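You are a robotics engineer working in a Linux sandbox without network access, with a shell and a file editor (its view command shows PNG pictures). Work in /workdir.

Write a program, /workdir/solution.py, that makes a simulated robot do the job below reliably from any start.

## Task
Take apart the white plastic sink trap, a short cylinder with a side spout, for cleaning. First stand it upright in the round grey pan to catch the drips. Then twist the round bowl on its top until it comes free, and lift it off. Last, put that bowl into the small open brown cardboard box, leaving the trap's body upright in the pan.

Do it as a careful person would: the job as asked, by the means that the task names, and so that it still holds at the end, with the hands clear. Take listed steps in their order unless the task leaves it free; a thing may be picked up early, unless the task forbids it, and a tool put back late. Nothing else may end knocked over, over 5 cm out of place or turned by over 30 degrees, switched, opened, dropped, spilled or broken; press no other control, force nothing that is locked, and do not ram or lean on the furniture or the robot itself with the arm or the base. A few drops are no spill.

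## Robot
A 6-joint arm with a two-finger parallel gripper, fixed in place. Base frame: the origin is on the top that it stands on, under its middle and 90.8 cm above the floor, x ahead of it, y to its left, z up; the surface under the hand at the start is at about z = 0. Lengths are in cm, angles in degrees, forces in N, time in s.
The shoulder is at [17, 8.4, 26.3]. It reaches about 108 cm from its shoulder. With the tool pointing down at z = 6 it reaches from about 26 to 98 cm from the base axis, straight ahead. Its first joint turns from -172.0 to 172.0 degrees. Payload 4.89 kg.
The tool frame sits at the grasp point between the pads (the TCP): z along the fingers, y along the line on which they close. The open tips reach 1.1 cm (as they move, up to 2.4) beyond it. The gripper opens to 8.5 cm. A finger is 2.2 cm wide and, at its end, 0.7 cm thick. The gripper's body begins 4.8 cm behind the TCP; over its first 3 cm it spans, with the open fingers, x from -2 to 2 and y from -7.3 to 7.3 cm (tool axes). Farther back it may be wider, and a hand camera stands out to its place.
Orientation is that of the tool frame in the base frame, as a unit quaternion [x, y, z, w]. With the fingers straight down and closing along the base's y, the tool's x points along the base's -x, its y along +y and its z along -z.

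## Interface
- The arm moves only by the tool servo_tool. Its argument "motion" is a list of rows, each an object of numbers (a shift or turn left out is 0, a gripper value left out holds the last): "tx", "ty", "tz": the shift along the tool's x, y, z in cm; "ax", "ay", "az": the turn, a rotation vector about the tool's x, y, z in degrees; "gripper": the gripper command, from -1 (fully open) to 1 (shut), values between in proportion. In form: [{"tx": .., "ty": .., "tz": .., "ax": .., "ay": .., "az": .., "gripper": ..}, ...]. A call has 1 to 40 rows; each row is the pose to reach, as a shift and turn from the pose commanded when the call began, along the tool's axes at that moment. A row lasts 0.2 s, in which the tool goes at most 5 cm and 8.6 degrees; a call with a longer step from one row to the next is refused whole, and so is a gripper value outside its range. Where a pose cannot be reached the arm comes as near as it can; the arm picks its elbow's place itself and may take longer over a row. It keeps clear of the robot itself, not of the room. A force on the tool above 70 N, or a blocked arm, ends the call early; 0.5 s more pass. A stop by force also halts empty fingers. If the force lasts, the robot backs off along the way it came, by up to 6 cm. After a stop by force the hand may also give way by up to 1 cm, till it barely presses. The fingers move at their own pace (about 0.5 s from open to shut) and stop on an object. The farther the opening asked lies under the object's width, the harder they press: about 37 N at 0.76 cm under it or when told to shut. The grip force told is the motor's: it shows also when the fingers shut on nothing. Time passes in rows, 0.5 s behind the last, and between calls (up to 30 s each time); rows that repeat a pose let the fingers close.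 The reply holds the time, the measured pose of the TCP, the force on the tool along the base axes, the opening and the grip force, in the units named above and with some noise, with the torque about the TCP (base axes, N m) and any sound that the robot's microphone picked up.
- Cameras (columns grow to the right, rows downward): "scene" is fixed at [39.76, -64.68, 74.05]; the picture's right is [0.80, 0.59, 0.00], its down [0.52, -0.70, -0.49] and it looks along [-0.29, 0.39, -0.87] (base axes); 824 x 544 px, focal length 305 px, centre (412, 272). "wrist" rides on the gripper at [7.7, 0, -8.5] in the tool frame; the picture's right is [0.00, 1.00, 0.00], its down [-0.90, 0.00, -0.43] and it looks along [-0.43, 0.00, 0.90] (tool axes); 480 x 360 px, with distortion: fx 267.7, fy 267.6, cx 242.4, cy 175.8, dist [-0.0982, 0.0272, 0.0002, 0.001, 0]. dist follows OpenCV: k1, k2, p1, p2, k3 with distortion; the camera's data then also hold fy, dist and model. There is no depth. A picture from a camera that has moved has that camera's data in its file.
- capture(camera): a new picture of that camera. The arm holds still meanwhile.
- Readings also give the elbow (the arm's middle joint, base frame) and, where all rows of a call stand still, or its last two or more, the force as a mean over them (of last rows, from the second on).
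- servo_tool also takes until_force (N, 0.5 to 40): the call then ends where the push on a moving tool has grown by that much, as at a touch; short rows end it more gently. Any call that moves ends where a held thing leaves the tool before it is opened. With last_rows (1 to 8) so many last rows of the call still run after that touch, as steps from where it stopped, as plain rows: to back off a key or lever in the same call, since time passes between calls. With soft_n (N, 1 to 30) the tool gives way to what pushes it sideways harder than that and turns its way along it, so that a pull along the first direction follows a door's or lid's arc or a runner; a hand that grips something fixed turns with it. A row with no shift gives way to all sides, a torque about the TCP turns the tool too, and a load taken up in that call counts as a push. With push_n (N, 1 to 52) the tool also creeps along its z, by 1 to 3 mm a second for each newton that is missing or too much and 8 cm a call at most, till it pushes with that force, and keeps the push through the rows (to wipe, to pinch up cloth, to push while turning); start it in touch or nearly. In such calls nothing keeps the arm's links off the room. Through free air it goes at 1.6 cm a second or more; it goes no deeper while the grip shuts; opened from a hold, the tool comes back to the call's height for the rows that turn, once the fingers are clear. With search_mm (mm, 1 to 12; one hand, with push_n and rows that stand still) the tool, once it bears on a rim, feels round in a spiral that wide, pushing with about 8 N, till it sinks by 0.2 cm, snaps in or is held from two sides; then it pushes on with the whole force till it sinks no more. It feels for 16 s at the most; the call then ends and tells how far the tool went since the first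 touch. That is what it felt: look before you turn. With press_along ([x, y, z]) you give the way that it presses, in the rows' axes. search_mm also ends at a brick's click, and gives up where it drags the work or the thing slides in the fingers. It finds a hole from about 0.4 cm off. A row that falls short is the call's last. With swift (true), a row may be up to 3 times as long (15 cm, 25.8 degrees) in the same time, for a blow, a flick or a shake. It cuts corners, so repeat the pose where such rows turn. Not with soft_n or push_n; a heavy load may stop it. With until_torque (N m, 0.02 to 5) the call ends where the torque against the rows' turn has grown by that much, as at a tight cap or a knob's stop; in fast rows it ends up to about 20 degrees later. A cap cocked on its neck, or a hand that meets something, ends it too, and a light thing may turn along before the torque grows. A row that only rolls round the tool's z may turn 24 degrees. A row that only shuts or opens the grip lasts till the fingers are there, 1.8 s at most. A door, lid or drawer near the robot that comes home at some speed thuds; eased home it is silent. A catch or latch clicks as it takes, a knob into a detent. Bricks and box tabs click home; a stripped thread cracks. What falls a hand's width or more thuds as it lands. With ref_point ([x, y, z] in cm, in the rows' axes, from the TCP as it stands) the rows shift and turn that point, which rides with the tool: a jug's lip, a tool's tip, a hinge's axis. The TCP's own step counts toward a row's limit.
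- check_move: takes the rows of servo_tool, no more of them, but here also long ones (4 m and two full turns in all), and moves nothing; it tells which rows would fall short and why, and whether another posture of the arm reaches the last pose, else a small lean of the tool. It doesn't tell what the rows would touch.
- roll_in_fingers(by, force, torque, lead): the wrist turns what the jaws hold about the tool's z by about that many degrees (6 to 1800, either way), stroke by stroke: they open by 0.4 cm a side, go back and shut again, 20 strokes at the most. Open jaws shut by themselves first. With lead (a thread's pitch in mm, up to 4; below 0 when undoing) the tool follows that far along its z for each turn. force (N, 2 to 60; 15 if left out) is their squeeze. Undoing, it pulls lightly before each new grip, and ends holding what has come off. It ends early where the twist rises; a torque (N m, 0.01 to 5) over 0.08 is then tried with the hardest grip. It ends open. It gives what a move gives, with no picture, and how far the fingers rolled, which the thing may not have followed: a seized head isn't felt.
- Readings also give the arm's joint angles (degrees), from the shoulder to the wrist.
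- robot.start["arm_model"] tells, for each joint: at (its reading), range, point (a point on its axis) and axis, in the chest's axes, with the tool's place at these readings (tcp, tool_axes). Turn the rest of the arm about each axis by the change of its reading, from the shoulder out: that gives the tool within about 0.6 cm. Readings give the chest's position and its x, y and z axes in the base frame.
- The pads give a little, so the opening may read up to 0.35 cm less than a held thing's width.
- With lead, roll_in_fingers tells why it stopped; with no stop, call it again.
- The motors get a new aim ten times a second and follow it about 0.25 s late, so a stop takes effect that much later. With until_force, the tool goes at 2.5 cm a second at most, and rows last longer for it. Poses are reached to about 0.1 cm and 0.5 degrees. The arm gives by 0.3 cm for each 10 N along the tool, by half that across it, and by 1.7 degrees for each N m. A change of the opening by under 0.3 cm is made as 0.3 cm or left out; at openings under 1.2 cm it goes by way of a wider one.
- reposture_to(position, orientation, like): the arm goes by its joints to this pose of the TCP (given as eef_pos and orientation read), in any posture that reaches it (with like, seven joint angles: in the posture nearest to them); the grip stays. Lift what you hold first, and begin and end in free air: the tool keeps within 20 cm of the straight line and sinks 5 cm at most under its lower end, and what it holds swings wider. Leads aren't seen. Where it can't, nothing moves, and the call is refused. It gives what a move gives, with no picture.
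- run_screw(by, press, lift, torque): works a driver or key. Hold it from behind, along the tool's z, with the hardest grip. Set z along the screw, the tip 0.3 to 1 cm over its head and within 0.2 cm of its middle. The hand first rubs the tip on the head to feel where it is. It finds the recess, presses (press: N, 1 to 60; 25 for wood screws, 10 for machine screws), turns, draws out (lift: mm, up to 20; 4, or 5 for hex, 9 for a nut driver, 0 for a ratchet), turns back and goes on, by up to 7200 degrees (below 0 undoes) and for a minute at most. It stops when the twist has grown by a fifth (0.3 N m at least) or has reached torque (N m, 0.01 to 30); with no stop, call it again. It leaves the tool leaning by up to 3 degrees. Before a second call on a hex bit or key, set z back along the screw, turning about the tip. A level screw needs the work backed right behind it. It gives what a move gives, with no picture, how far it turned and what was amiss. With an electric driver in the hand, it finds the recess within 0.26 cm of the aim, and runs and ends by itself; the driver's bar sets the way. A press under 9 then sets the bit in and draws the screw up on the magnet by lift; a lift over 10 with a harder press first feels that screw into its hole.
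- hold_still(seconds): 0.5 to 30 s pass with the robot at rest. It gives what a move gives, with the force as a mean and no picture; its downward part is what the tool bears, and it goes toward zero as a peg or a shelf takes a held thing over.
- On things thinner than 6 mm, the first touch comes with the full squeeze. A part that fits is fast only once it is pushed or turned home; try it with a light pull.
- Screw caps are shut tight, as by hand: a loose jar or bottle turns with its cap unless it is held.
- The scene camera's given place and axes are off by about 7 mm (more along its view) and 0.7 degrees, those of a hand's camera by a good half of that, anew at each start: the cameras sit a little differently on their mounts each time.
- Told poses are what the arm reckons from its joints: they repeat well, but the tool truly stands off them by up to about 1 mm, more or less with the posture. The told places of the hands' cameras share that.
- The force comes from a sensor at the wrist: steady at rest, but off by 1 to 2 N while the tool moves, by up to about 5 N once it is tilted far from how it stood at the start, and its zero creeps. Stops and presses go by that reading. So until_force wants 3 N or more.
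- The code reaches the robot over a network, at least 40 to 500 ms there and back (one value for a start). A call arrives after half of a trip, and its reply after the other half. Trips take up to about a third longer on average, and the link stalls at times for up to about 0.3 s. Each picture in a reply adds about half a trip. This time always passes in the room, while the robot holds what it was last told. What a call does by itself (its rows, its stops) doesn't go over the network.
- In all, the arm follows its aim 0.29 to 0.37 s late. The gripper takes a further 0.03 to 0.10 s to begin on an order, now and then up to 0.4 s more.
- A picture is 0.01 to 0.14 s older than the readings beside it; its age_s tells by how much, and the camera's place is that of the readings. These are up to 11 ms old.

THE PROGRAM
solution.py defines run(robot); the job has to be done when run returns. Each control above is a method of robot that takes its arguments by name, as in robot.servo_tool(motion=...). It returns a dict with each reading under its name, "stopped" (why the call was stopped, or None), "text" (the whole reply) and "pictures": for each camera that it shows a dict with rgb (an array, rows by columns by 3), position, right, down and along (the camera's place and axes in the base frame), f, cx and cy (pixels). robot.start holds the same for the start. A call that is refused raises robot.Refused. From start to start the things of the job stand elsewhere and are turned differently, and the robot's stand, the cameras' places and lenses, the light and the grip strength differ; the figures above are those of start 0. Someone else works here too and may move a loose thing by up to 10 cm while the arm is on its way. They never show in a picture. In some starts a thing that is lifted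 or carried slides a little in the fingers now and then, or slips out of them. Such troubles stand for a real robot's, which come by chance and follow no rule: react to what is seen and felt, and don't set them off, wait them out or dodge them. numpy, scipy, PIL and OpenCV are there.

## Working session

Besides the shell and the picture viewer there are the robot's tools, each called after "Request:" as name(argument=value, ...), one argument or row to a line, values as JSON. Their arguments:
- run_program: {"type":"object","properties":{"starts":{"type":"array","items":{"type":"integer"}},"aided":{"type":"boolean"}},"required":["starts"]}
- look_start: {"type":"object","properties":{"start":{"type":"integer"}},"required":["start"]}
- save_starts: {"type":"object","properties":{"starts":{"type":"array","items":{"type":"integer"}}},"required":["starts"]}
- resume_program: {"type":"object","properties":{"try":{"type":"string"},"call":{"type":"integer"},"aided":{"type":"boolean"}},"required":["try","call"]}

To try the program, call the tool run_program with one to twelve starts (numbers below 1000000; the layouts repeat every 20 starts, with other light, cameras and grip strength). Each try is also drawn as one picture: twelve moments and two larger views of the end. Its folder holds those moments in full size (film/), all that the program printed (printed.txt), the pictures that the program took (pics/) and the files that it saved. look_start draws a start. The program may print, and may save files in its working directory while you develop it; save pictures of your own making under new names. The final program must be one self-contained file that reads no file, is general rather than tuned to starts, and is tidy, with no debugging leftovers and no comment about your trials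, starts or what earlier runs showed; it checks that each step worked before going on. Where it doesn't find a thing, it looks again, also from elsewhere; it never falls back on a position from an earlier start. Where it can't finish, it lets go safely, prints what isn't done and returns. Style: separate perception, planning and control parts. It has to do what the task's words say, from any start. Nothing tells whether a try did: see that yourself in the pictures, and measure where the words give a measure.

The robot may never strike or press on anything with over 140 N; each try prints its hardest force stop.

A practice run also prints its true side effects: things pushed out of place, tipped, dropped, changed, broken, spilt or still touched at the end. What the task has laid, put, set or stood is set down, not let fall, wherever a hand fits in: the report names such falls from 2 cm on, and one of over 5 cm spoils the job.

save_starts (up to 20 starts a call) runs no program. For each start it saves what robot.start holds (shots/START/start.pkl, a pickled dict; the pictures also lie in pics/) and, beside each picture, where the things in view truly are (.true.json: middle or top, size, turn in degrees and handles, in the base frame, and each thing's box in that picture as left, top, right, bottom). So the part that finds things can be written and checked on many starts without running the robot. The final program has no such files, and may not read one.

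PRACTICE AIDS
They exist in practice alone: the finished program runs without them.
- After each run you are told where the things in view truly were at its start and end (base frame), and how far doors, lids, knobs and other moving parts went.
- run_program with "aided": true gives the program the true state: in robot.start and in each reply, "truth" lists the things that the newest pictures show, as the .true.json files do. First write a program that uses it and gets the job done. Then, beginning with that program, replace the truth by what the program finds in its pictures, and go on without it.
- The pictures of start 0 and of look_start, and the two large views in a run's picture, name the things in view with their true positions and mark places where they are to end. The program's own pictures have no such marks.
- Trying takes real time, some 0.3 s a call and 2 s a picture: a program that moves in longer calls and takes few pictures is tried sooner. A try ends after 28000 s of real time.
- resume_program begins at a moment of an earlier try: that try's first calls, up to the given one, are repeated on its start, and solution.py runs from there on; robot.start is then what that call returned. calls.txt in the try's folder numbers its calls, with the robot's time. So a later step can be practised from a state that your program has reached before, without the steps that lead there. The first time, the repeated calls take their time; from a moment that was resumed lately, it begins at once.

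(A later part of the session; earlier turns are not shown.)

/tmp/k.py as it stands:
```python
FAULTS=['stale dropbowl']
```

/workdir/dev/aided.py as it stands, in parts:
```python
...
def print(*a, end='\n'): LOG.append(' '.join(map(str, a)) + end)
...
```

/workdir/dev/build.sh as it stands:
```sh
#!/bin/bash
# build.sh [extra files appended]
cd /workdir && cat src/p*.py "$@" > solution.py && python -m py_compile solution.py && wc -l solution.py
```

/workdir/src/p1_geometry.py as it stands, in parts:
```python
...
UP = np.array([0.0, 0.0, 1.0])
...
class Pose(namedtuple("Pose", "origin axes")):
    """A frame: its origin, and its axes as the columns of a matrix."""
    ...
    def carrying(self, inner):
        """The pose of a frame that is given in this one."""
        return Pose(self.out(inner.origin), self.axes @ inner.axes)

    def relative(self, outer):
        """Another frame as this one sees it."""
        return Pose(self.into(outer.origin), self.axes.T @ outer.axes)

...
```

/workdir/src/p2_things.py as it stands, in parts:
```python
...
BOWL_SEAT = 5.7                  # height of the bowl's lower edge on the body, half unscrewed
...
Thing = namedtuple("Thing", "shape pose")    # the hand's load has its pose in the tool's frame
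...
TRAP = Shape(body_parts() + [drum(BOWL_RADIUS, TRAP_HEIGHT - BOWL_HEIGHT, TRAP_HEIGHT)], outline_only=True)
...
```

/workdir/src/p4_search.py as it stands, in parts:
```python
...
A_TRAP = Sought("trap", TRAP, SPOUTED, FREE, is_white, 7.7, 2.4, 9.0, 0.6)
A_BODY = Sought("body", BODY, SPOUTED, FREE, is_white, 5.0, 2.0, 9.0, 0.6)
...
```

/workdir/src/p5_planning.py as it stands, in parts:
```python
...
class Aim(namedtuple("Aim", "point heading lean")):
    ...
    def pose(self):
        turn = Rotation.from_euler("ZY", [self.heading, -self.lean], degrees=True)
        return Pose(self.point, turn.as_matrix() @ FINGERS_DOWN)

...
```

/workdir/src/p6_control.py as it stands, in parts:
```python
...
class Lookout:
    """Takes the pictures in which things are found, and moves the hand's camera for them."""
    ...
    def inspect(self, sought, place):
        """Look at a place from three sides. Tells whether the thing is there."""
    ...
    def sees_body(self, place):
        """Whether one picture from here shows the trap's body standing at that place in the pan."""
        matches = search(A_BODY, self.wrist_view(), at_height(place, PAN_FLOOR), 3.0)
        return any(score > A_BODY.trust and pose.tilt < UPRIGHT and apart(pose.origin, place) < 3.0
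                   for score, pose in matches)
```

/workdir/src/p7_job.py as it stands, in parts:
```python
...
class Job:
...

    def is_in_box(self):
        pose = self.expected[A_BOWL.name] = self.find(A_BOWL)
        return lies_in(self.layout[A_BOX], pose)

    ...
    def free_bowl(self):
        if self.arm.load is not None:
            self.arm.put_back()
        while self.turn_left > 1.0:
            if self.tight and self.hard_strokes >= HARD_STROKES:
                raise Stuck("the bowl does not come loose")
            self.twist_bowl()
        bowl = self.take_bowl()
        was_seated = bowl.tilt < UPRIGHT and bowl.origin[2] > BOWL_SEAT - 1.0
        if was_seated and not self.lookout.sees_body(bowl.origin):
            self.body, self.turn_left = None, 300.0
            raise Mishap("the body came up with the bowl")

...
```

```bash
cd /workdir; for r in 019_start8 018_start16; do echo == $r; grep -v "pic " runs/$r/log.txt | grep -A22 "slipped" | cut -c1-250 | head -34; done; for r in runs/02[0-3]*; do grep -l "INJECTED drop" $r/printed.txt; done
```

```text
== 019_start8
211 free_bowl RAISED Mishap('the load slipped out of the fingers') A(68.20,-38.71,13.77 h-140 l-0) F[0.7, -0.1, -0.3] Tz0.0 w8.51 g0.0 None
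215 search [bowl [68.2, -38.7, 0.0] 14.00] -> [M0.84@(68.26,-38.69,6.10 y-5 t0) M0.27@(75.70,-44.07,3.41 y155 t90)]  
219 search [bowl [68.3, -38.7, 0.0] 14.00] -> [M0.90@(68.35,-38.67,6.10 y2 t0) M0.28@(71.81,-39.62,3.41 y36 t90)]  
223 search [bowl [68.4, -38.7, 0.0] 14.00] -> [M0.87@(68.35,-38.61,6.10 y-1 t0) M0.27@(72.11,-41.12,3.41 y69 t90)]  
223 enter  -> True  bowl (68.32,-38.67,6.11 y-4 t0) [0.85] mount [-0.05 -0.09  0.46 -0.42  0.19  0.11]
231 find_again [bowl (68.32,-38.67,6.11 y-4 t0)] -> M0.91@(68.26,-38.76,6.11 y-4 t0)  
237 grip [A(68.26,-38.73,9.51 h-140 l0) (68.26,-38.76,6.11 y-4 t0) 6.82] -> None A(68.30,-38.75,9.65 h-140 l-0) F[1.1, -0.3, 2.2] Tz0.01 w6.8 g30.2 
240 search [body [68.3, -38.8, 0.4] 3.00] -> [M0.40@(69.25,-47.43,3.81 y-3 t90) M0.36@(76.09,-45.39,3.81 y-107 t90)]  
240 free_bowl RAISED Mishap('the body came up with the bowl') A(68.26,-38.72,19.29 h-140 l-0) F[0.3, -0.1, -1.7] Tz0.0 w6.8 g30.5 None
246 lower [A(68.30,-38.75,9.65 h-140 l-0) 4] -> None A(68.33,-38.82,9.63 h-140 l-0) F[0.9, -0.1, 0.6] Tz0.01 w6.8 g30.2 
250 put_back [] -> None A(68.30,-38.78,18.66 h-140 l-0) F[0.8, 0.1, 0.0] Tz0.0 w8.51 g0.1 
251 search [trap [68.3, -38.8, 0.0] 14.00] -> [M0.72@(68.34,-39.02,0.00 y-17 t0) M0.51@(68.24,-38.93,0.00 y-81 t0) M0.49@(68.20,-39.06,0.00 y37 t0) M0.43@(68.25,-39.10,0.00 y-174 t0) M0.42@(68.23,-39.05,0.00 y107 t0)]  
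255 search [trap [68.3, -39.0, 0.0] 14.00] -> [M0.85@(68.54,-38.89,0.00 y-19 t0) M0.64@(68.55,-38.87,-0.00 y-80 t0) M0.59@(68.59,-38.88,-0.00 y-151 t0) M0.38@(74.42,-45.65,3.41 y44 t90) M0.37@(65.61,-34.70,3.41 y33 t90)]  
260 search [trap [68.5, -38.9, 0.0] 14.00] -> [M0.82@(68.58,-38.61,0.00 y-20 t0) M0.62@(68.55,-38.66,0.00 y44 t0) M0.57@(68.61,-38.55,0.00 y-120 t0) M0.57@(68.62,-38.66,0.00 y101 t0) M0.54@(68.58,-38.55,-0.00 y-78 t0)]  
260 enter  -> True  trap (68.41,-38.76,0.56 y-19 t0) [0.88] mount [-0.06 -0.15  0.46 -0.52  0.21  0.12]
260 enter  -> True  pan (69.39,-40.93,0.00 y0 t0) [0.82] mount [-0.05 -0.13  0.48 -0.48  0.2   0.14]
271 find_again [bowl (68.41,-38.76,6.10 y0 t0)] -> M0.89@(68.34,-38.77,6.10 y0 t0)  
277 grip [A(68.34,-38.77,7.95 h-199 l0) (68.34,-38.77,6.10 y0 t0) 6.82] -> None A(68.29,-38.75,8.03 h-198 l0) F[0.2, 0.9, 2.5] Tz0.01 w6.92 g30.1 
279 twist [0.00 3 14.00] -> -0.01 A(68.32,-38.78,8.03 h-198 l0) F[-3.0, 2.9, 15.0] Tz0.01 w6.92 g30.9 
281 twist [75.00 6 14.00] -> 0.23 A(68.36,-38.85,7.97 h-124 l0) F[0.6, -0.7, 11.8] Tz-0.23 w6.92 g30.4 
282 stop_pressing [] -> None A(68.31,-38.80,7.98 h-124 l0) F[0.6, -0.9, 0.7] Tz-0.02 w6.92 g30.0 
288 find_again [bowl (68.31,-38.80,6.10 y0 t0)] -> M0.78@(68.37,-38.63,6.10 y0 t0)  
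294 grip [A(68.37,-38.63,7.95 h-199 l0) (68.37,-38.63,6.10 y0 t0) 6.82] -> None A(68.38,-38.60,7.99 h-198 l-0) F[0.9, -0.2, 0.1] Tz0.01 w6.84 g30.8 
== 018_start16
154 free_bowl RAISED Mishap('the load slipped out of the fingers') A(68.42,-39.10,18.16 h50 l-0) F[0.2, -0.2, 0.0] Tz-0.01 w8.53 g0.0 None
156 search [bowl [68.4, -39.1, 0.0] 14.00] -> [M0.82@(68.45,-39.19,6.10 y0 t0)]  
160 search [bowl [68.4, -39.2, 0.0] 14.00] -> [M0.74@(68.47,-39.30,6.10 y-1 t0) M0.38@(76.37,-42.46,3.41 y170 t90)]  
163 search [bowl [68.4, -39.2, 0.0] 14.00] -> [M0.92@(68.36,-39.34,6.10 y-5 t0)]  
163 enter  -> True  bowl (68.40,-39.26,6.25 y-3 t0) [0.83 0.74 0.88] mount [-0.13  0.22  0.44  0.46  0.15  0.16]
170 find_again [bowl (68.40,-39.26,6.25 y-3 t0)] -> M0.79@(68.52,-39.12,6.25 y-3 t0)  
176 grip [A(68.52,-39.12,9.65 h50 l0) (68.52,-39.12,6.25 y-3 t0) 6.82] -> None A(68.57,-39.15,9.70 h50 l-0) F[0.1, 0.1, 1.3] Tz0.01 w6.95 g20.0 
179 search [body [68.5, -39.1, 0.4] 3.00] -> []  
179 free_bowl RAISED Mishap('the body came up with the bowl') A(68.52,-39.13,19.26 h50 l-0) F[0.2, -0.2, -1.7] Tz0.0 w6.95 g19.8 None
185 lower [A(68.57,-39.15,9.70 h50 l-0) 4] -> None A(68.60,-39.17,9.75 h50 l0) F[0.2, -0.6, -0.3] Tz0.01 w6.95 g20.1 
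188 put_back [] -> None A(68.59,-39.17,18.73 h50 l-0) F[0.9, -0.5, -0.1] Tz-0.02 w8.53 g0.0 
189 search [trap [68.6, -39.2, 0.0] 14.00] -> [M0.80@(68.54,-39.22,0.00 y-9 t0) M0.59@(68.52,-39.27,0.00 y63 t0) M0.54@(68.53,-39.18,0.00 y-64 t0)]  
193 search [trap [68.5, -39.2, 0.0] 14.00] -> [M0.86@(68.52,-39.48,0.00 y-7 t0) M0.60@(68.51,-39.43,0.00 y-51 t0) M0.53@(68.54,-39.45,0.00 y-110 t0)]  
198 search [trap [68.5, -39.5, 0.0] 14.00] -> [M0.68@(68.41,-39.50,0.00 y-8 t0) M0.50@(68.31,-39.47,0.00 y-117 t0) M0.50@(68.14,-39.67,0.00 y49 t0)]  
198 enter  -> True  trap (68.40,-39.36,0.68 y-8 t0) [0.86 0.90 0.89] mount [-0.12  0.15  0.44  0.33  0.13  0.17]
198 enter  -> True  pan (69.43,-40.99,0.00 y0 t0) [0.86 0.84 0.77] mount [-0.11  0.16  0.44  0.34  0.09  0.17]
203 find_again [bowl (68.40,-39.37,6.10 y0 t0)] -> M0.90@(68.33,-39.27,6.10 y0 t0)  
209 grip [A(68.33,-39.27,7.95 h-211 l0) (68.33,-39.27,6.10 y0 t0) 6.82] -> None A(68.27,-39.29,7.97 h-211 l-0) F[0.4, 0.2, 1.3] Tz0.01 w6.91 g19.4 
210 twist [0.00 3 14.00] -> -0.02 A(68.34,-39.33,7.97 h-211 l-0) F[-2.2, 1.9, 12.2] Tz0.02 w6.91 g19.6 
212 twist [75.00 6 14.00] -> 0.25 A(68.46,-39.49,7.76 h-136 l0) F[0.6, -1.6, 12.3] Tz-0.25 w6.91 g19.4 
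213 stop_pressing [] -> None A(68.33,-39.34,7.75 h-135 l0) F[0.5, -1.4, 0.7] Tz-0.02 w6.91 g19.9 
219 find_again [bowl (68.33,-39.34,6.10 y0 t0)] -> M0.89@(68.27,-39.29,6.10 y0 t0)  
225 grip [A(68.27,-39.29,7.95 h-211 l0) (68.27,-39.29,6.10 y0 t0) 6.82] -> None A(68.23,-39.25,8.00 h-211 l-0) F[-0.4, 0.8, 3.9] Tz0.0 w6.91 g19.5 
```

```bash
cd /workdir; sed -n 68,78p runs/032_start1/calls.txt; cat > /tmp/h.py <<'EOF'

def run(robot):
    r = robot.capture(camera="wrist")
    robot.capture(camera="scene")
    print(r["eef_pos"], r["force"])
    r = robot.hold_still(seconds=1.0)
    print(r["force"], r["ft_torque"])
EOF
dev/build.sh /tmp/h.py
```

```text
68 149.9 s servo_tool
69 152.8 s servo_tool
70 152.9 s capture
71 157.4 s servo_tool
72 159.1 s servo_tool
73 161.7 s servo_tool
74 161.8 s capture
75 163.0 s servo_tool
76 168.0 s servo_tool
77 169.5 s servo_tool
78 171.2 s servo_tool
1340 solution.py
```

Request:
resume_program(
  try="032_start1",
  call=73,
  aided=true,
)

```text
start 1: the program crashed; ended at 162 s after 2 calls; force stops 0; side effects: trap bowl is still touched; picture: runs/033_start1/film.png
truly, at the start (base frame, cm): bottle trap middle [58.0, -57.9, 3.5], turned -45.0 degrees; drip pan middle [69.3, -41.0, 2.5], turned -45.0 degrees; trap bowl middle [56.6, -56.5, 7.8], turned -45.0 degrees; small open carton middle [63.1, -26.5, 6.6], turned 139.0 degrees; hinge plate middle [65.8, -24.0, 0.9], turned 138.0 degrees
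truly, at the end (base frame, cm): bottle trap middle [70.2, -41.2, 3.9], turned -87.0 degrees; drip pan middle [69.3, -41.0, 2.5], turned -45.0 degrees; trap bowl middle [70.1, -39.2, 18.2], turned 92.0 degrees; small open carton middle [63.1, -26.5, 6.6], turned 139.0 degrees; hinge plate middle [65.8, -24.0, 0.9], turned 138.0 degrees; line laser switch middle [83.9, -65.7, 10.8], turned to -0.0 degrees (shut 0.0, open 50.0); line laser middle [84.9, -63.6, 5.0], turned 155.0 degrees; brass nut middle [43.2, -48.8, 0.7], turned -45.0 degrees; snag list middle [33.2, -29.0, 0.0], its own corners [[46.1, -28.8, 0.0], [28.9, -16.8, 0.1], [20.3, -29.1, 0.0], [37.5, -41.1, 0.0]], 100% lying open
truly, parts that move: line laser switch turns from 0 (shut) to 50 (open) degrees: -0 at the start, -0 to -0 on the way, -0 at the end
Traceback (most recent call last):
  File "solution.py", line 1338, in run
    print(r["eef_pos"], r["force"])
          ~^^^^^^^^^^^
KeyError: 'eef_pos'
```

```bash
cd /workdir; ls runs/033_start1 runs/033_start1/pics | tail -30
```

```text
runs/033_start1:
calls.txt
film
film.png
pics
printed.txt
solution.py

runs/033_start1/pics:
096_wrist.json
096_wrist.png
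097_scene.json
097_scene.png
```

View /workdir/runs/033_start1/pics/096_wrist.png

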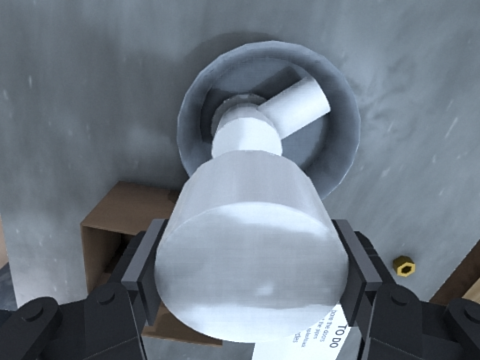

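```bash
cd /workdir; cp -r src dev/src_v3; python - <<'EOF'
p='src/p7_job.py'
s=open(p).read()
s=s.replace('''        if was_seated and not self.lookout.sees_body(bowl.origin):
''','''        if was_seated and not self.is_off_body(bowl.origin):
''')
s=s.replace('''    def is_in_box(self):
''','''    def is_off_body(self, place):
        """Whether the lifted bowl has left the body behind. Until that is seen, it may hang from the bowl."""
        arm = self.arm
        if self.lookout.sees_body(place):
            return True
        bowl = arm.load
        foot = arm.pose.carrying(bowl.pose).origin - BOWL_SEAT * UP
        arm.load = Thing(TRAP, arm.pose.relative(Pose(foot, self.layout[A_TRAP].axes)))
        if self.lookout.inspect(A_BODY, place):
            arm.load = bowl
        return arm.load is bowl

    def is_in_box(self):
''')
open(p,'w').write(s)
EOF
cat > /tmp/nosee.py <<'EOF'

Lookout.sees_body = lambda self, place: False
EOF
dev/build.sh dev/trace.py /tmp/nosee.py
```

```text
1394 solution.py
```

Request:
run_program(
  starts=[1,4,7,10,12,15],
  aided=true,
)

```text
start 1: the program ran to its end; ended at 212 s after 96 calls; force stops 0; side effects: none; picture: runs/034_start1/film.png
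truly, at the start (base frame, cm): bottle trap middle [58.0, -57.9, 3.5], turned -45.0 degrees; drip pan middle [69.3, -41.0, 2.5], turned -45.0 degrees; trap bowl middle [56.6, -56.5, 7.8], turned -45.0 degrees; small open carton middle [63.1, -26.5, 6.6], turned 139.0 degrees; hinge plate middle [65.8, -24.0, 0.9], turned 138.0 degrees
truly, at the end (base frame, cm): bottle trap middle [70.4, -41.1, 3.9], turned -79.0 degrees; drip pan middle [69.3, -41.0, 2.5], turned -45.0 degrees; trap bowl middle [64.0, -26.2, 3.6], turned 85.0 degrees; small open carton middle [63.1, -26.5, 6.6], turned 139.0 degrees; hinge plate middle [62.3, -29.2, 0.9], turned 139.0 degrees; hinge plate middle [65.8, -24.0, 0.9], turned 138.0 degrees; line laser switch middle [83.9, -65.7, 10.8], turned to -0.0 degrees (shut 0.0, open 50.0); line laser middle [84.9, -63.6, 5.0], turned 155.0 degrees; brass nut middle [43.2, -48.8, 0.7], turned -45.0 degrees; snag list middle [33.2, -29.0, 0.0], its own corners [[46.1, -28.8, 0.0], [28.9, -16.8, 0.1], [20.3, -29.1, 0.0], [37.5, -41.1, 0.0]], 100% lying open
truly, parts that move: line laser switch turns from 0 (shut) to 50 (open) degrees: -0 at the start, -0 to -0 on the way, -0 at the end
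Done: the bowl is in the box, and the body stands upright in the pan.

start 4: the program ran to its end; ended at 224 s after 98 calls; force stops 0; side effects: none; picture: runs/034_start4/film.png
truly, at the start (base frame, cm): bottle trap middle [58.0, -57.9, 3.5], turned -45.0 degrees; drip pan middle [69.3, -41.0, 2.5], turned -45.0 degrees; trap bowl middle [56.6, -56.5, 7.8], turned -45.0 degrees; small open carton middle [52.9, -12.6, 6.6], turned -168.0 degrees; hinge plate middle [52.5, -8.9, 0.9], turned -169.0 degrees; hinge plate middle [54.6, -14.9, 0.9], turned -167.0 degrees
truly, at the end (base frame, cm): bottle trap middle [70.3, -39.6, 3.9], turned -14.0 degrees; drip pan middle [69.3, -41.0, 2.5], turned -45.0 degrees; trap bowl middle [53.2, -11.7, 3.6], turned 166.0 degrees; small open carton middle [52.9, -12.6, 6.6], turned -168.0 degrees; line laser switch middle [83.9, -65.7, 10.8], turned to -0.0 degrees (shut 0.0, open 50.0); brass nut middle [43.2, -48.8, 0.7], turned -45.0 degrees; line laser middle [84.9, -63.6, 5.0], turned 155.0 degrees; snag list middle [33.2, -29.0, 0.0], its own corners [[46.1, -28.8, 0.0], [28.9, -16.8, 0.1], [20.3, -29.1, 0.0], [37.5, -41.1, 0.0]], 100% lying open
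truly, parts that move: hinge adjusting screw turns from 0 (shut) to 360 (open) degrees: -0 at the start, -0 to -0 on the way, -0 at the end; line laser switch turns from 0 (shut) to 50 (open) degrees: -0 at the start, -0 to -0 on the way, -0 at the end
Done: the bowl is in the box, and the body stands upright in the pan.

start 7: the program ran to its end; ended at 458 s after 209 calls; force stops 0; side effects: none; picture: runs/034_start7/film.png
truly, at the start (base frame, cm): bottle trap middle [82.0, 0.0, 3.5], turned 0.0 degrees; drip pan middle [78.0, 20.0, 2.5], turned 0.0 degrees; trap bowl middle [80.0, 0.0, 7.8], turned 0.0 degrees; small open carton middle [70.8, 45.5, 6.6], turned 80.0 degrees
truly, at the end (base frame, cm): bottle trap middle [77.7, 21.1, 3.9], turned 15.0 degrees; drip pan middle [78.0, 20.0, 2.5], turned 0.0 degrees; trap bowl middle [71.4, 44.8, 3.6], turned -177.0 degrees; small open carton middle [70.8, 45.5, 6.6], turned 80.0 degrees; line laser switch middle [105.8, 12.8, 10.8], turned to -0.0 degrees (shut 0.0, open 50.0); line laser middle [105.0, 15.0, 5.0], turned -160.0 degrees; brass nut middle [65.0, -4.0, 0.7], turned 0.0 degrees; snag list middle [44.0, 3.0, 0.0], its own corners [[53.0, 12.2, 0.0], [32.4, 8.6, 0.1], [35.0, -6.2, 0.0], [55.6, -2.6, 0.0]], 100% lying open
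truly, parts that move: line laser switch turns from 0 (shut) to 50 (open) degrees: -0 at the start, -0 to -0 on the way, -0 at the end; top narrow island unit drawer slides from 0 (shut) to 475 (open) mm: 0 at the start, 0 to 0 on the way, 0 at the end
Mishap: the load slipped out of the fingers.
Mishap: the load slipped out of the fingers.
Mishap: the load slipped out of the fingers.
Done: the bowl is in the box, and the body stands upright in the pan.

start 10: the program ran to its end; ended at 201 s after 94 calls; force stops 0; side effects: none; picture: runs/034_start10/film.png
truly, at the start (base frame, cm): bottle trap middle [57.9, -57.9, 3.5], turned -45.0 degrees; drip pan middle [69.3, -41.0, 2.5], turned -45.0 degrees; trap bowl middle [56.6, -56.6, 7.8], turned -45.0 degrees; small open carton middle [62.9, -5.5, 6.6], turned -5.0 degrees; snag list middle [33.2, -29.0, 0.0], its own corners [[46.1, -28.9, 0.0], [28.9, -16.8, 0.1], [20.3, -29.1, 0.0], [37.5, -41.2, 0.0]], 100% lying open; brass nut middle [43.1, -48.8, 0.7], turned -45.0 degrees; hinge plate middle [62.1, -9.1, 0.9], turned -7.0 degrees
truly, at the end (base frame, cm): bottle trap middle [70.2, -39.8, 3.9], turned -29.0 degrees; drip pan middle [69.3, -41.0, 2.5], turned -45.0 degrees; trap bowl middle [62.3, -6.2, 3.6], turned 149.0 degrees; small open carton middle [62.9, -5.5, 6.6], turned -5.0 degrees; line laser switch middle [83.9, -65.8, 10.8], turned to -0.0 degrees (shut 0.0, open 50.0); line laser middle [84.9, -63.6, 5.0], turned 155.0 degrees; brass nut middle [43.1, -48.8, 0.7], turned -45.0 degrees; snag list middle [33.2, -29.0, 0.0], its own corners [[46.1, -28.9, 0.0], [28.9, -16.8, 0.1], [20.3, -29.1, 0.0], [37.5, -41.2, 0.0]], 100% lying open
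truly, parts that move: line laser switch turns from 0 (shut) to 50 (open) degrees: -0 at the start, -0 to -0 on the way, -0 at the end
Done: the bowl is in the box, and the body stands upright in the pan.

start 12: the program ran to its end; ended at 226 s after 97 calls; force stops 0; side effects: none; picture: runs/034_start12/film.png
truly, at the start (base frame, cm): bottle trap middle [57.9, -57.9, 3.5], turned -45.0 degrees; drip pan middle [69.3, -41.0, 2.5], turned -45.0 degrees; trap bowl middle [56.6, -56.6, 7.8], turned -45.0 degrees; small open carton middle [47.9, -15.4, 6.6], turned 139.0 degrees
truly, at the end (base frame, cm): bottle trap middle [70.0, -39.4, 3.9], turned -12.0 degrees; drip pan middle [69.3, -41.0, 2.5], turned -45.0 degrees; trap bowl middle [48.7, -15.2, 3.6], turned 139.0 degrees; small open carton middle [47.9, -15.4, 6.6], turned 139.0 degrees; line laser switch middle [83.9, -65.8, 10.8], turned to -0.0 degrees (shut 0.0, open 50.0); line laser middle [84.9, -63.6, 5.0], turned 155.0 degrees; brass nut middle [43.1, -48.8, 0.7], turned -45.0 degrees; hinge plate middle [47.1, -18.2, 0.9], turned 139.0 degrees; snag list middle [33.2, -29.0, 0.0], its own corners [[46.1, -28.9, 0.0], [28.9, -16.8, 0.1], [20.3, -29.1, 0.0], [37.5, -41.2, 0.0]], 100% lying open
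truly, parts that move: hinge adjusting screw turns from 0 (shut) to 360 (open) degrees: -0 at the start, -0 to -0 on the way, -0 at the end; line laser switch turns from 0 (shut) to 50 (open) degrees: -0 at the start, -0 to -0 on the way, -0 at the end
Done: the bowl is in the box, and the body stands upright in the pan.

start 15: the program ran to its end; ended at 201 s after 95 calls; force stops 0; side effects: none; picture: runs/034_start15/film.png
truly, at the start (base frame, cm): bottle trap middle [57.9, -57.9, 3.5], turned -45.0 degrees; drip pan middle [69.3, -41.0, 2.5], turned -45.0 degrees; trap bowl middle [56.6, -56.6, 7.8], turned -45.0 degrees; small open carton middle [61.4, 0.1, 6.6], turned -51.0 degrees
truly, at the end (base frame, cm): bottle trap middle [69.8, -40.5, 3.9], turned -32.0 degrees; drip pan middle [69.3, -41.1, 2.5], turned -45.0 degrees; small open carton middle [61.4, 0.1, 6.6], turned -50.0 degrees; brass nut middle [43.1, -48.8, 0.7], turned -45.0 degrees; line laser middle [84.9, -63.6, 5.0], turned 155.0 degrees; snag list middle [33.2, -29.0, 0.0], its own corners [[46.1, -28.9, 0.0], [28.9, -16.8, 0.1], [20.3, -29.1, 0.0], [37.5, -41.2, 0.0]], 100% lying open
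truly, parts that move: line laser switch turns from 0 (shut) to 50 (open) degrees: -0 at the start, -0 to -0 on the way, -0 at the end
Done: the bowl is in the box, and the body stands upright in the pan.
```

```bash
cd /workdir; grep -v "pic " runs/034_start7/log.txt | grep -E "RAISED|grip|enter|lower|find_slide|put_back|stand_trap|free_bowl|box_bowl|leave_body" | cut -c1-210
```

```text
20 enter  -> True  box (71.73,45.38,0.00 y80 t0) [0.57] mount [ 0.18  0.17  0.21  0.59 -0.49 -0.25]
33 enter  -> True  pan (78.12,19.94,0.00 y0 t0) [0.81] mount [0.   0.06 0.42 0.37 0.   0.05]
52 enter  -> True  trap (80.10,-0.02,0.01 y-0 t0) [0.95] mount [-0.09 -0.01  0.47  0.25  0.19  0.05]
64 grip [A(80.17,-0.08,7.36 h-0 l0) (80.16,-0.06,0.01 y-0 t0) 6.82] -> None A(80.18,-0.14,7.40 h0 l0) F[0.1, 0.4, -0.1] Tz0.0 w6.79 g42.2 
66 stand_trap RAISED Mishap('the load slipped out of the fingers') A(80.18,-0.10,14.79 h0 l-0) F[0.6, 0.1, -0.7] Tz0.0 w1.97 g3.3 stopped in row 7: the held thing left the tool; the commanded pose is now the me
81 enter  -> True  trap (77.02,-0.23,-0.04 y7 t0) [0.94] mount [-0.03 -0.04  0.47  0.21  0.11  0.07]
93 grip [A(77.12,-0.25,7.31 h7 l0) (77.10,-0.24,-0.04 y7 t0) 6.82] -> None A(77.15,-0.25,7.35 h7 l-0) F[-0.1, 1.0, -0.4] Tz-0.01 w6.79 g42.5 
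95 stand_trap RAISED Mishap('the load slipped out of the fingers') A(77.11,-0.27,14.78 h6 l-0) F[0.3, 0.1, 0.0] Tz-0.01 w0.0 g31.8 stopped in row 7: the held thing left the tool; the commanded pose is now the m
110 enter  -> True  trap (80.06,-6.44,3.67 y-34 t91) [0.81] mount [ 0.03  0.12  0.38  0.51 -0.08  0.31]
126 grip [A(75.92,-12.51,3.93 h56 l0) (80.06,-6.44,3.67 y-34 t91) 6.82] -> None A(75.94,-12.49,3.95 h56 l0) F[0.3, 0.2, 0.4] Tz0.02 w6.79 g42.7 
135 lower [A(78.58,-3.38,3.91 h80 l-1)] -> None A(78.65,-3.34,4.04 h79 l-1) F[0.0, 0.4, -1.8] Tz0.0 w6.79 g42.9 
149 enter  -> True  trap (80.07,3.75,3.74 y-9 t92) [0.83] mount [-0.01  0.11  0.41  0.49  0.02  0.07]
162 grip [A(78.82,-3.49,3.52 h-100 l-45) (80.07,3.75,3.74 y-9 t92) 6.82] -> None A(78.88,-3.59,3.61 h-100 l-45) F[0.1, -1.3, 0.9] Tz0.06 w6.79 g42.8 
177 lower [A(80.84,-0.46,7.45 h80 l47)] -> None A(80.89,-0.46,7.69 h80 l47) F[0.3, -1.6, -1.3] Tz0.04 w6.79 g43.0 
192 enter  -> True  trap (81.02,-0.32,-0.09 y157 t0) [0.91] mount [-0.08 -0.02  0.47  0.24  0.17  0.2 ]
208 grip [A(80.93,-0.25,7.26 h157 l0) (80.94,-0.23,-0.09 y157 t0) 6.82] -> None A(81.03,-0.31,7.31 h157 l-0) F[-0.2, 0.6, 0.1] Tz-0.02 w6.79 g42.7 
210 find_slide [(80.89,-0.20,7.35 y157 t0)] -> 3.08  
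211 stand_trap RAISED Mishap('the load slipped out of the fingers') A(80.99,-0.29,15.04 h157 l-0) F[0.3, 0.4, -0.4] Tz-0.03 w0.81 g3.2 stopped in row 1: the held thing left the tool; the commanded pose is now t
225 enter  -> True  trap (77.79,-4.61,3.84 y-153 t92) [0.78] mount [ 0.17  0.21  0.31  0.68 -0.37  0.02]
236 grip [A(81.13,-11.15,4.01 h-63 l0) (77.79,-4.61,3.84 y-153 t92) 6.82] -> None A(81.12,-11.17,4.04 h-63 l0) F[0.1, -0.4, 0.1] Tz0.0 w6.84 g42.5 
246 lower [A(80.32,-3.73,3.93 h-100 l2)] -> None A(80.37,-3.76,4.29 h-101 l2) F[0.7, 0.5, -1.6] Tz0.0 w6.84 g43.1 
260 enter  -> True  trap (81.70,3.70,3.65 y170 t91) [0.82] mount [ 0.11  0.15  0.4   0.55 -0.19 -0.09]
275 grip [A(80.40,-3.53,3.51 h-100 l-45) (81.70,3.70,3.65 y170 t91) 6.82] -> None A(80.44,-3.53,3.59 h-100 l-45) F[0.1, -1.3, -1.2] Tz0.01 w6.79 g42.3 
290 lower [A(79.09,-0.10,7.36 h80 l46)] -> None A(79.09,-0.12,7.51 h79 l46) F[-0.7, -1.2, -0.7] Tz-0.08 w6.79 g42.6 
306 enter  -> True  trap (79.18,-0.07,-0.06 y3 t0) [0.91] mount [-0.03  0.02  0.46  0.3   0.07  0.09]
318 grip [A(79.26,-0.12,7.29 h3 l0) (79.25,-0.09,-0.06 y3 t0) 6.82] -> None A(79.25,-0.11,7.40 h3 l-0) F[-0.3, 0.2, -0.2] Tz0.01 w6.79 g42.8 
320 find_slide [(79.22,-0.07,7.38 y3 t0)] -> 0.00  
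326 lower [A(76.18,20.62,7.86 h5 l0)] -> None A(76.21,20.64,7.82 h5 l-0) F[0.1, 0.1, 0.3] Tz0.01 w6.79 g42.8 
341 enter  -> True  trap (76.09,20.62,0.45 y5 t0) [0.89] mount [-0.04  0.08  0.46  0.42  0.12  0.03]
341 enter  -> True  pan (78.08,19.98,0.00 y0 t0) [0.73] mount [-0.03  0.09  0.54  0.49  0.09  0.03]
341 stand_trap  -> None A(76.07,18.85,24.75 h86 l-0) F[-0.2, -0.3, 0.2] Tz0.0 w8.47 g0.1 
357 grip [A(75.97,20.55,7.95 h-150 l0) (75.97,20.55,6.10 y0 t0) 6.82] -> None A(76.00,20.56,8.02 h-150 l-0) F[-0.5, 0.4, 2.5] Tz0.04 w6.79 g41.9 
395 grip [A(75.88,20.54,7.95 h-150 l0) (75.88,20.54,6.10 y0 t0) 6.82] -> None A(75.96,20.58,7.96 h-149 l-0) F[-1.5, 0.0, 2.6] Tz0.05 w6.96 g42.4 
413 grip [A(76.00,20.73,9.50 h80 l0) (76.00,20.73,6.10 y0 t0) 6.82] -> None A(75.91,20.74,9.53 h80 l0) F[-0.5, -0.3, 0.0] Tz0.01 w6.96 g42.5 
426 enter  -> True  body (75.97,20.58,0.51 y15 t0) [0.89] mount [-0.    0.1   0.46  0.51  0.03  0.1 ]
426 free_bowl  -> None A(77.40,15.84,25.00 h-74 l-0) F[0.0, 0.2, -0.7] Tz0.01 w6.87 g39.0 
426 find_slide [(77.30,15.82,21.57 y-154 t0)] -> 0.14  
441 lower [A(71.55,44.98,3.59 h80 l0)] -> None A(71.59,44.98,5.79 h80 l-0) F[0.1, 0.3, 0.3] Tz-0.01 w6.79 g37.7 
447 box_bowl  -> None A(71.49,44.89,22.02 h80 l-0) F[0.0, -0.2, -0.6] Tz0.0 w8.47 g0.1 
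458 enter  -> True  body (75.95,20.61,0.35 y15 t0) [0.89] mount [ 0.    0.12  0.51  0.54  0.04 -0.03]
458 enter  -> True  pan (78.06,19.96,0.00 y0 t0) [0.80] mount [-0.02  0.06  0.5   0.47  0.09  0.02]
458 leave_body  -> None A(75.55,22.59,22.04 h-74 l0) F[-0.3, -0.1, 0.0] Tz0.01 w8.47 g0.1 
```

View /workdir/runs/034_start7/film.png

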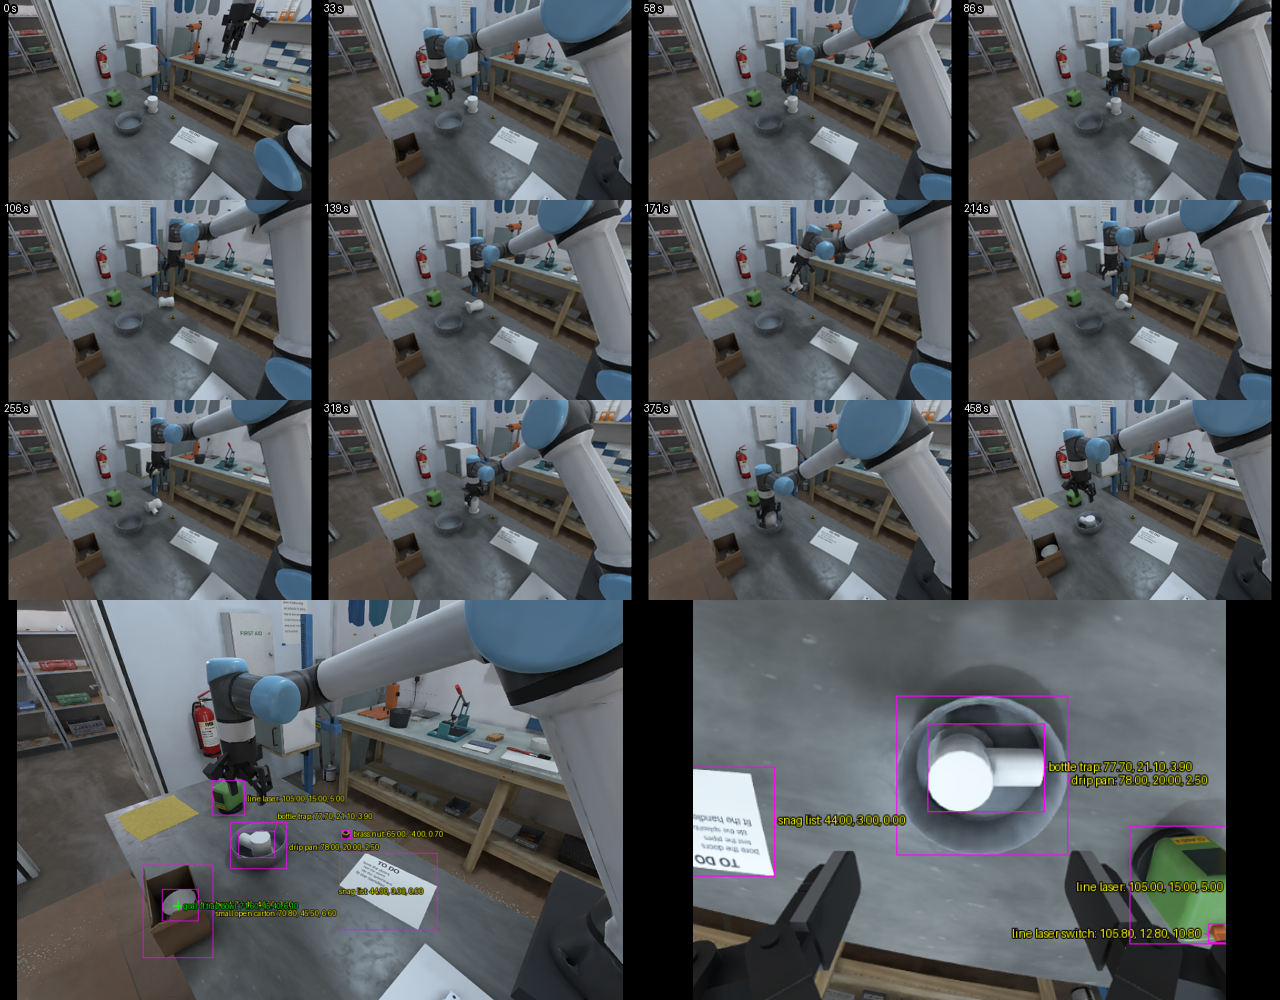

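```bash
cd /workdir; grep -H slipped runs/*_start7/printed.txt; ls -d runs/*_start7; echo "FAULTS=['short']" > /tmp/k.py; dev/build.sh dev/trace.py dev/fault.py /tmp/k.py
```

```text
runs/016_start7/printed.txt:Mishap: the load slipped out of the fingers.
runs/018_start7/printed.txt:Mishap: the load slipped out of the fingers.
runs/034_start7/printed.txt:Mishap: the load slipped out of the fingers.
runs/034_start7/printed.txt:Mishap: the load slipped out of the fingers.
runs/034_start7/printed.txt:Mishap: the load slipped out of the fingers.
runs/007_start7
runs/008_start7
runs/013_start7
runs/016_start7
runs/018_start7
runs/032_start7
runs/034_start7
1454 solution.py
```

Request:
run_program(
  starts=[1,2,13],
  aided=true,
)

```text
start 1: the program ran to its end; ended at 343 s after 151 calls; force stops 0; side effects: none; picture: runs/035_start1/film.png
truly, at the start (base frame, cm): bottle trap middle [58.0, -57.9, 3.5], turned -45.0 degrees; drip pan middle [69.3, -41.0, 2.5], turned -45.0 degrees; trap bowl middle [56.6, -56.5, 7.8], turned -45.0 degrees; small open carton middle [63.1, -26.5, 6.6], turned 139.0 degrees; hinge plate middle [65.8, -24.0, 0.9], turned 138.0 degrees
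truly, at the end (base frame, cm): bottle trap middle [70.8, -40.7, 3.9], turned -78.0 degrees; drip pan middle [69.4, -40.9, 2.5], turned -45.0 degrees; trap bowl middle [64.2, -26.2, 3.6], turned -132.0 degrees; small open carton middle [63.2, -26.4, 6.6], turned 139.0 degrees; hinge plate middle [62.3, -29.2, 0.9], turned 139.0 degrees; hinge plate middle [65.9, -23.9, 0.9], turned 138.0 degrees; line laser switch middle [83.9, -65.7, 10.8], turned to -0.0 degrees (shut 0.0, open 50.0); line laser middle [84.9, -63.6, 5.0], turned 155.0 degrees; brass nut middle [43.2, -48.8, 0.7], turned -45.0 degrees; snag list middle [33.2, -29.0, 0.0], its own corners [[46.1, -28.8, 0.0], [28.9, -16.8, 0.1], [20.3, -29.1, 0.0], [37.5, -41.1, 0.0]], 100% lying open
truly, parts that move: line laser switch turns from 0 (shut) to 50 (open) degrees: -0 at the start, -0 to -0 on the way, -0 at the end
Mishap: the body came up with the bowl.
Mishap: the body came up with the bowl.
Done: the bowl is in the box, and the body stands upright in the pan.

start 2: the program ran to its end; ended at 359 s after 148 calls; force stops 0; side effects: none; picture: runs/035_start2/film.png
truly, at the start (base frame, cm): bottle trap middle [58.0, -57.9, 3.5], turned -45.0 degrees; drip pan middle [69.3, -41.0, 2.5], turned -45.0 degrees; trap bowl middle [56.6, -56.5, 7.8], turned -45.0 degrees; small open carton middle [44.3, -14.2, 6.6], turned 78.0 degrees; snag list middle [33.2, -29.0, 0.0], its own corners [[46.1, -28.8, 0.0], [28.9, -16.8, 0.1], [20.3, -29.1, 0.0], [37.5, -41.1, 0.0]], 100% lying open; brass nut middle [43.2, -48.8, 0.7], turned -45.0 degrees
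truly, at the end (base frame, cm): bottle trap middle [70.5, -39.4, 3.9], turned -19.0 degrees; drip pan middle [69.3, -41.0, 2.5], turned -45.0 degrees; trap bowl middle [45.2, -14.8, 3.6], turned -48.0 degrees; small open carton middle [44.3, -14.2, 6.6], turned 78.0 degrees; line laser switch middle [83.9, -65.7, 10.8], turned to -0.0 degrees (shut 0.0, open 50.0); line laser middle [84.9, -63.6, 5.0], turned 155.0 degrees; brass nut middle [43.2, -48.8, 0.7], turned -45.0 degrees; snag list middle [33.2, -29.0, 0.0], its own corners [[46.1, -28.8, 0.0], [28.9, -16.8, 0.1], [20.3, -29.1, 0.0], [37.5, -41.1, 0.0]], 100% lying open
truly, parts that move: hinge adjusting screw turns from 0 (shut) to 360 (open) degrees: -0 at the start, -0 to -0 on the way, -0 at the end; line laser switch turns from 0 (shut) to 50 (open) degrees: -0 at the start, -0 to -0 on the way, -0 at the end
Mishap: the body came up with the bowl.
Mishap: the body came up with the bowl.
Done: the bowl is in the box, and the body stands upright in the pan.

start 13: the program ran to its end; ended at 301 s after 143 calls; force stops 0; side effects: none; picture: runs/035_start13/film.png
truly, at the start (base frame, cm): bottle trap middle [58.0, -57.9, 3.5], turned -45.0 degrees; drip pan middle [69.3, -41.0, 2.5], turned -45.0 degrees; trap bowl middle [56.6, -56.5, 7.8], turned -45.0 degrees; small open carton middle [64.4, -18.1, 6.6], turned -30.0 degrees; hinge plate middle [64.7, -15.3, 0.9], turned -29.0 degrees; hinge plate middle [62.2, -21.1, 0.9], turned -31.0 degrees; hinge adjusting screw middle [25.5, 2.9, 3.5], turned to -0.0 degrees (shut 0.0, open 360.0); snag list middle [33.2, -29.0, 0.0], its own corners [[46.1, -28.8, 0.0], [28.9, -16.8, 0.1], [20.3, -29.1, 0.0], [37.5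, -41.1, 0.0]], 100% lying open; hinged side panel middle [26.9, 1.4, 1.9], turned 132.0 degrees
truly, at the end (base frame, cm): bottle trap middle [69.9, -39.4, 3.9], turned -28.0 degrees; drip pan middle [69.4, -40.9, 2.5], turned -45.0 degrees; trap bowl middle [63.6, -18.5, 3.6], turned -57.0 degrees; small open carton middle [64.5, -18.1, 6.6], turned -30.0 degrees; line laser switch middle [83.9, -65.7, 10.8], turned to -0.0 degrees (shut 0.0, open 50.0); line laser middle [84.9, -63.6, 5.0], turned 155.0 degrees; brass nut middle [43.2, -48.8, 0.7], turned -45.0 degrees; snag list middle [33.2, -29.0, 0.0], its own corners [[46.1, -28.8, 0.0], [28.9, -16.8, 0.1], [20.3, -29.1, 0.0], [37.5, -41.1, 0.0]], 100% lying open
truly, parts that move: hinge adjusting screw turns from 0 (shut) to 360 (open) degrees: -0 at the start, -0 to -0 on the way, -0 at the end; line laser switch turns from 0 (shut) to 50 (open) degrees: -0 at the start, -0 to -0 on the way, -0 at the end
Mishap: the body came up with the bowl.
Mishap: the body came up with the bowl.
Done: the bowl is in the box, and the body stands upright in the pan.
```

```bash
cd /workdir; dev/build.sh; awk 'length>110{print FILENAME": "FNR}' solution.py; python - <<'EOF'
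import ast,re
src=open('/workdir/solution.py').read()
tree=ast.parse(src)
names=set()
for n in ast.walk(tree):
    if isinstance(n,(ast.FunctionDef,ast.ClassDef)): names.add(n.name)
for n in tree.body:
    if isinstance(n,ast.Assign):
        for t in n.targets:
            for m in ast.walk(t):
                if isinstance(m,ast.Name): names.add(m.id)
print([n for n in names if len(re.findall(r'\b'+n+r'\b',src))<2])
print(re.findall(r'.*(?:open\(|truth|debug|trial |start \d|sleep).*',src))
EOF
python -m pyflakes solution.py 2>&1 | head; cp solution.py dev/good_v3.py
```

```text
1345 solution.py
['__getitem__']
['            trial = {**self.sightings, sought.name: Sighting(sought.shape, seed.pose, sought.freedoms, views)}', '            trial = {name: trial[name]._replace(pose=pose) for name, pose in zip(trial, poses)}']
python3.13: No module named pyflakes
```

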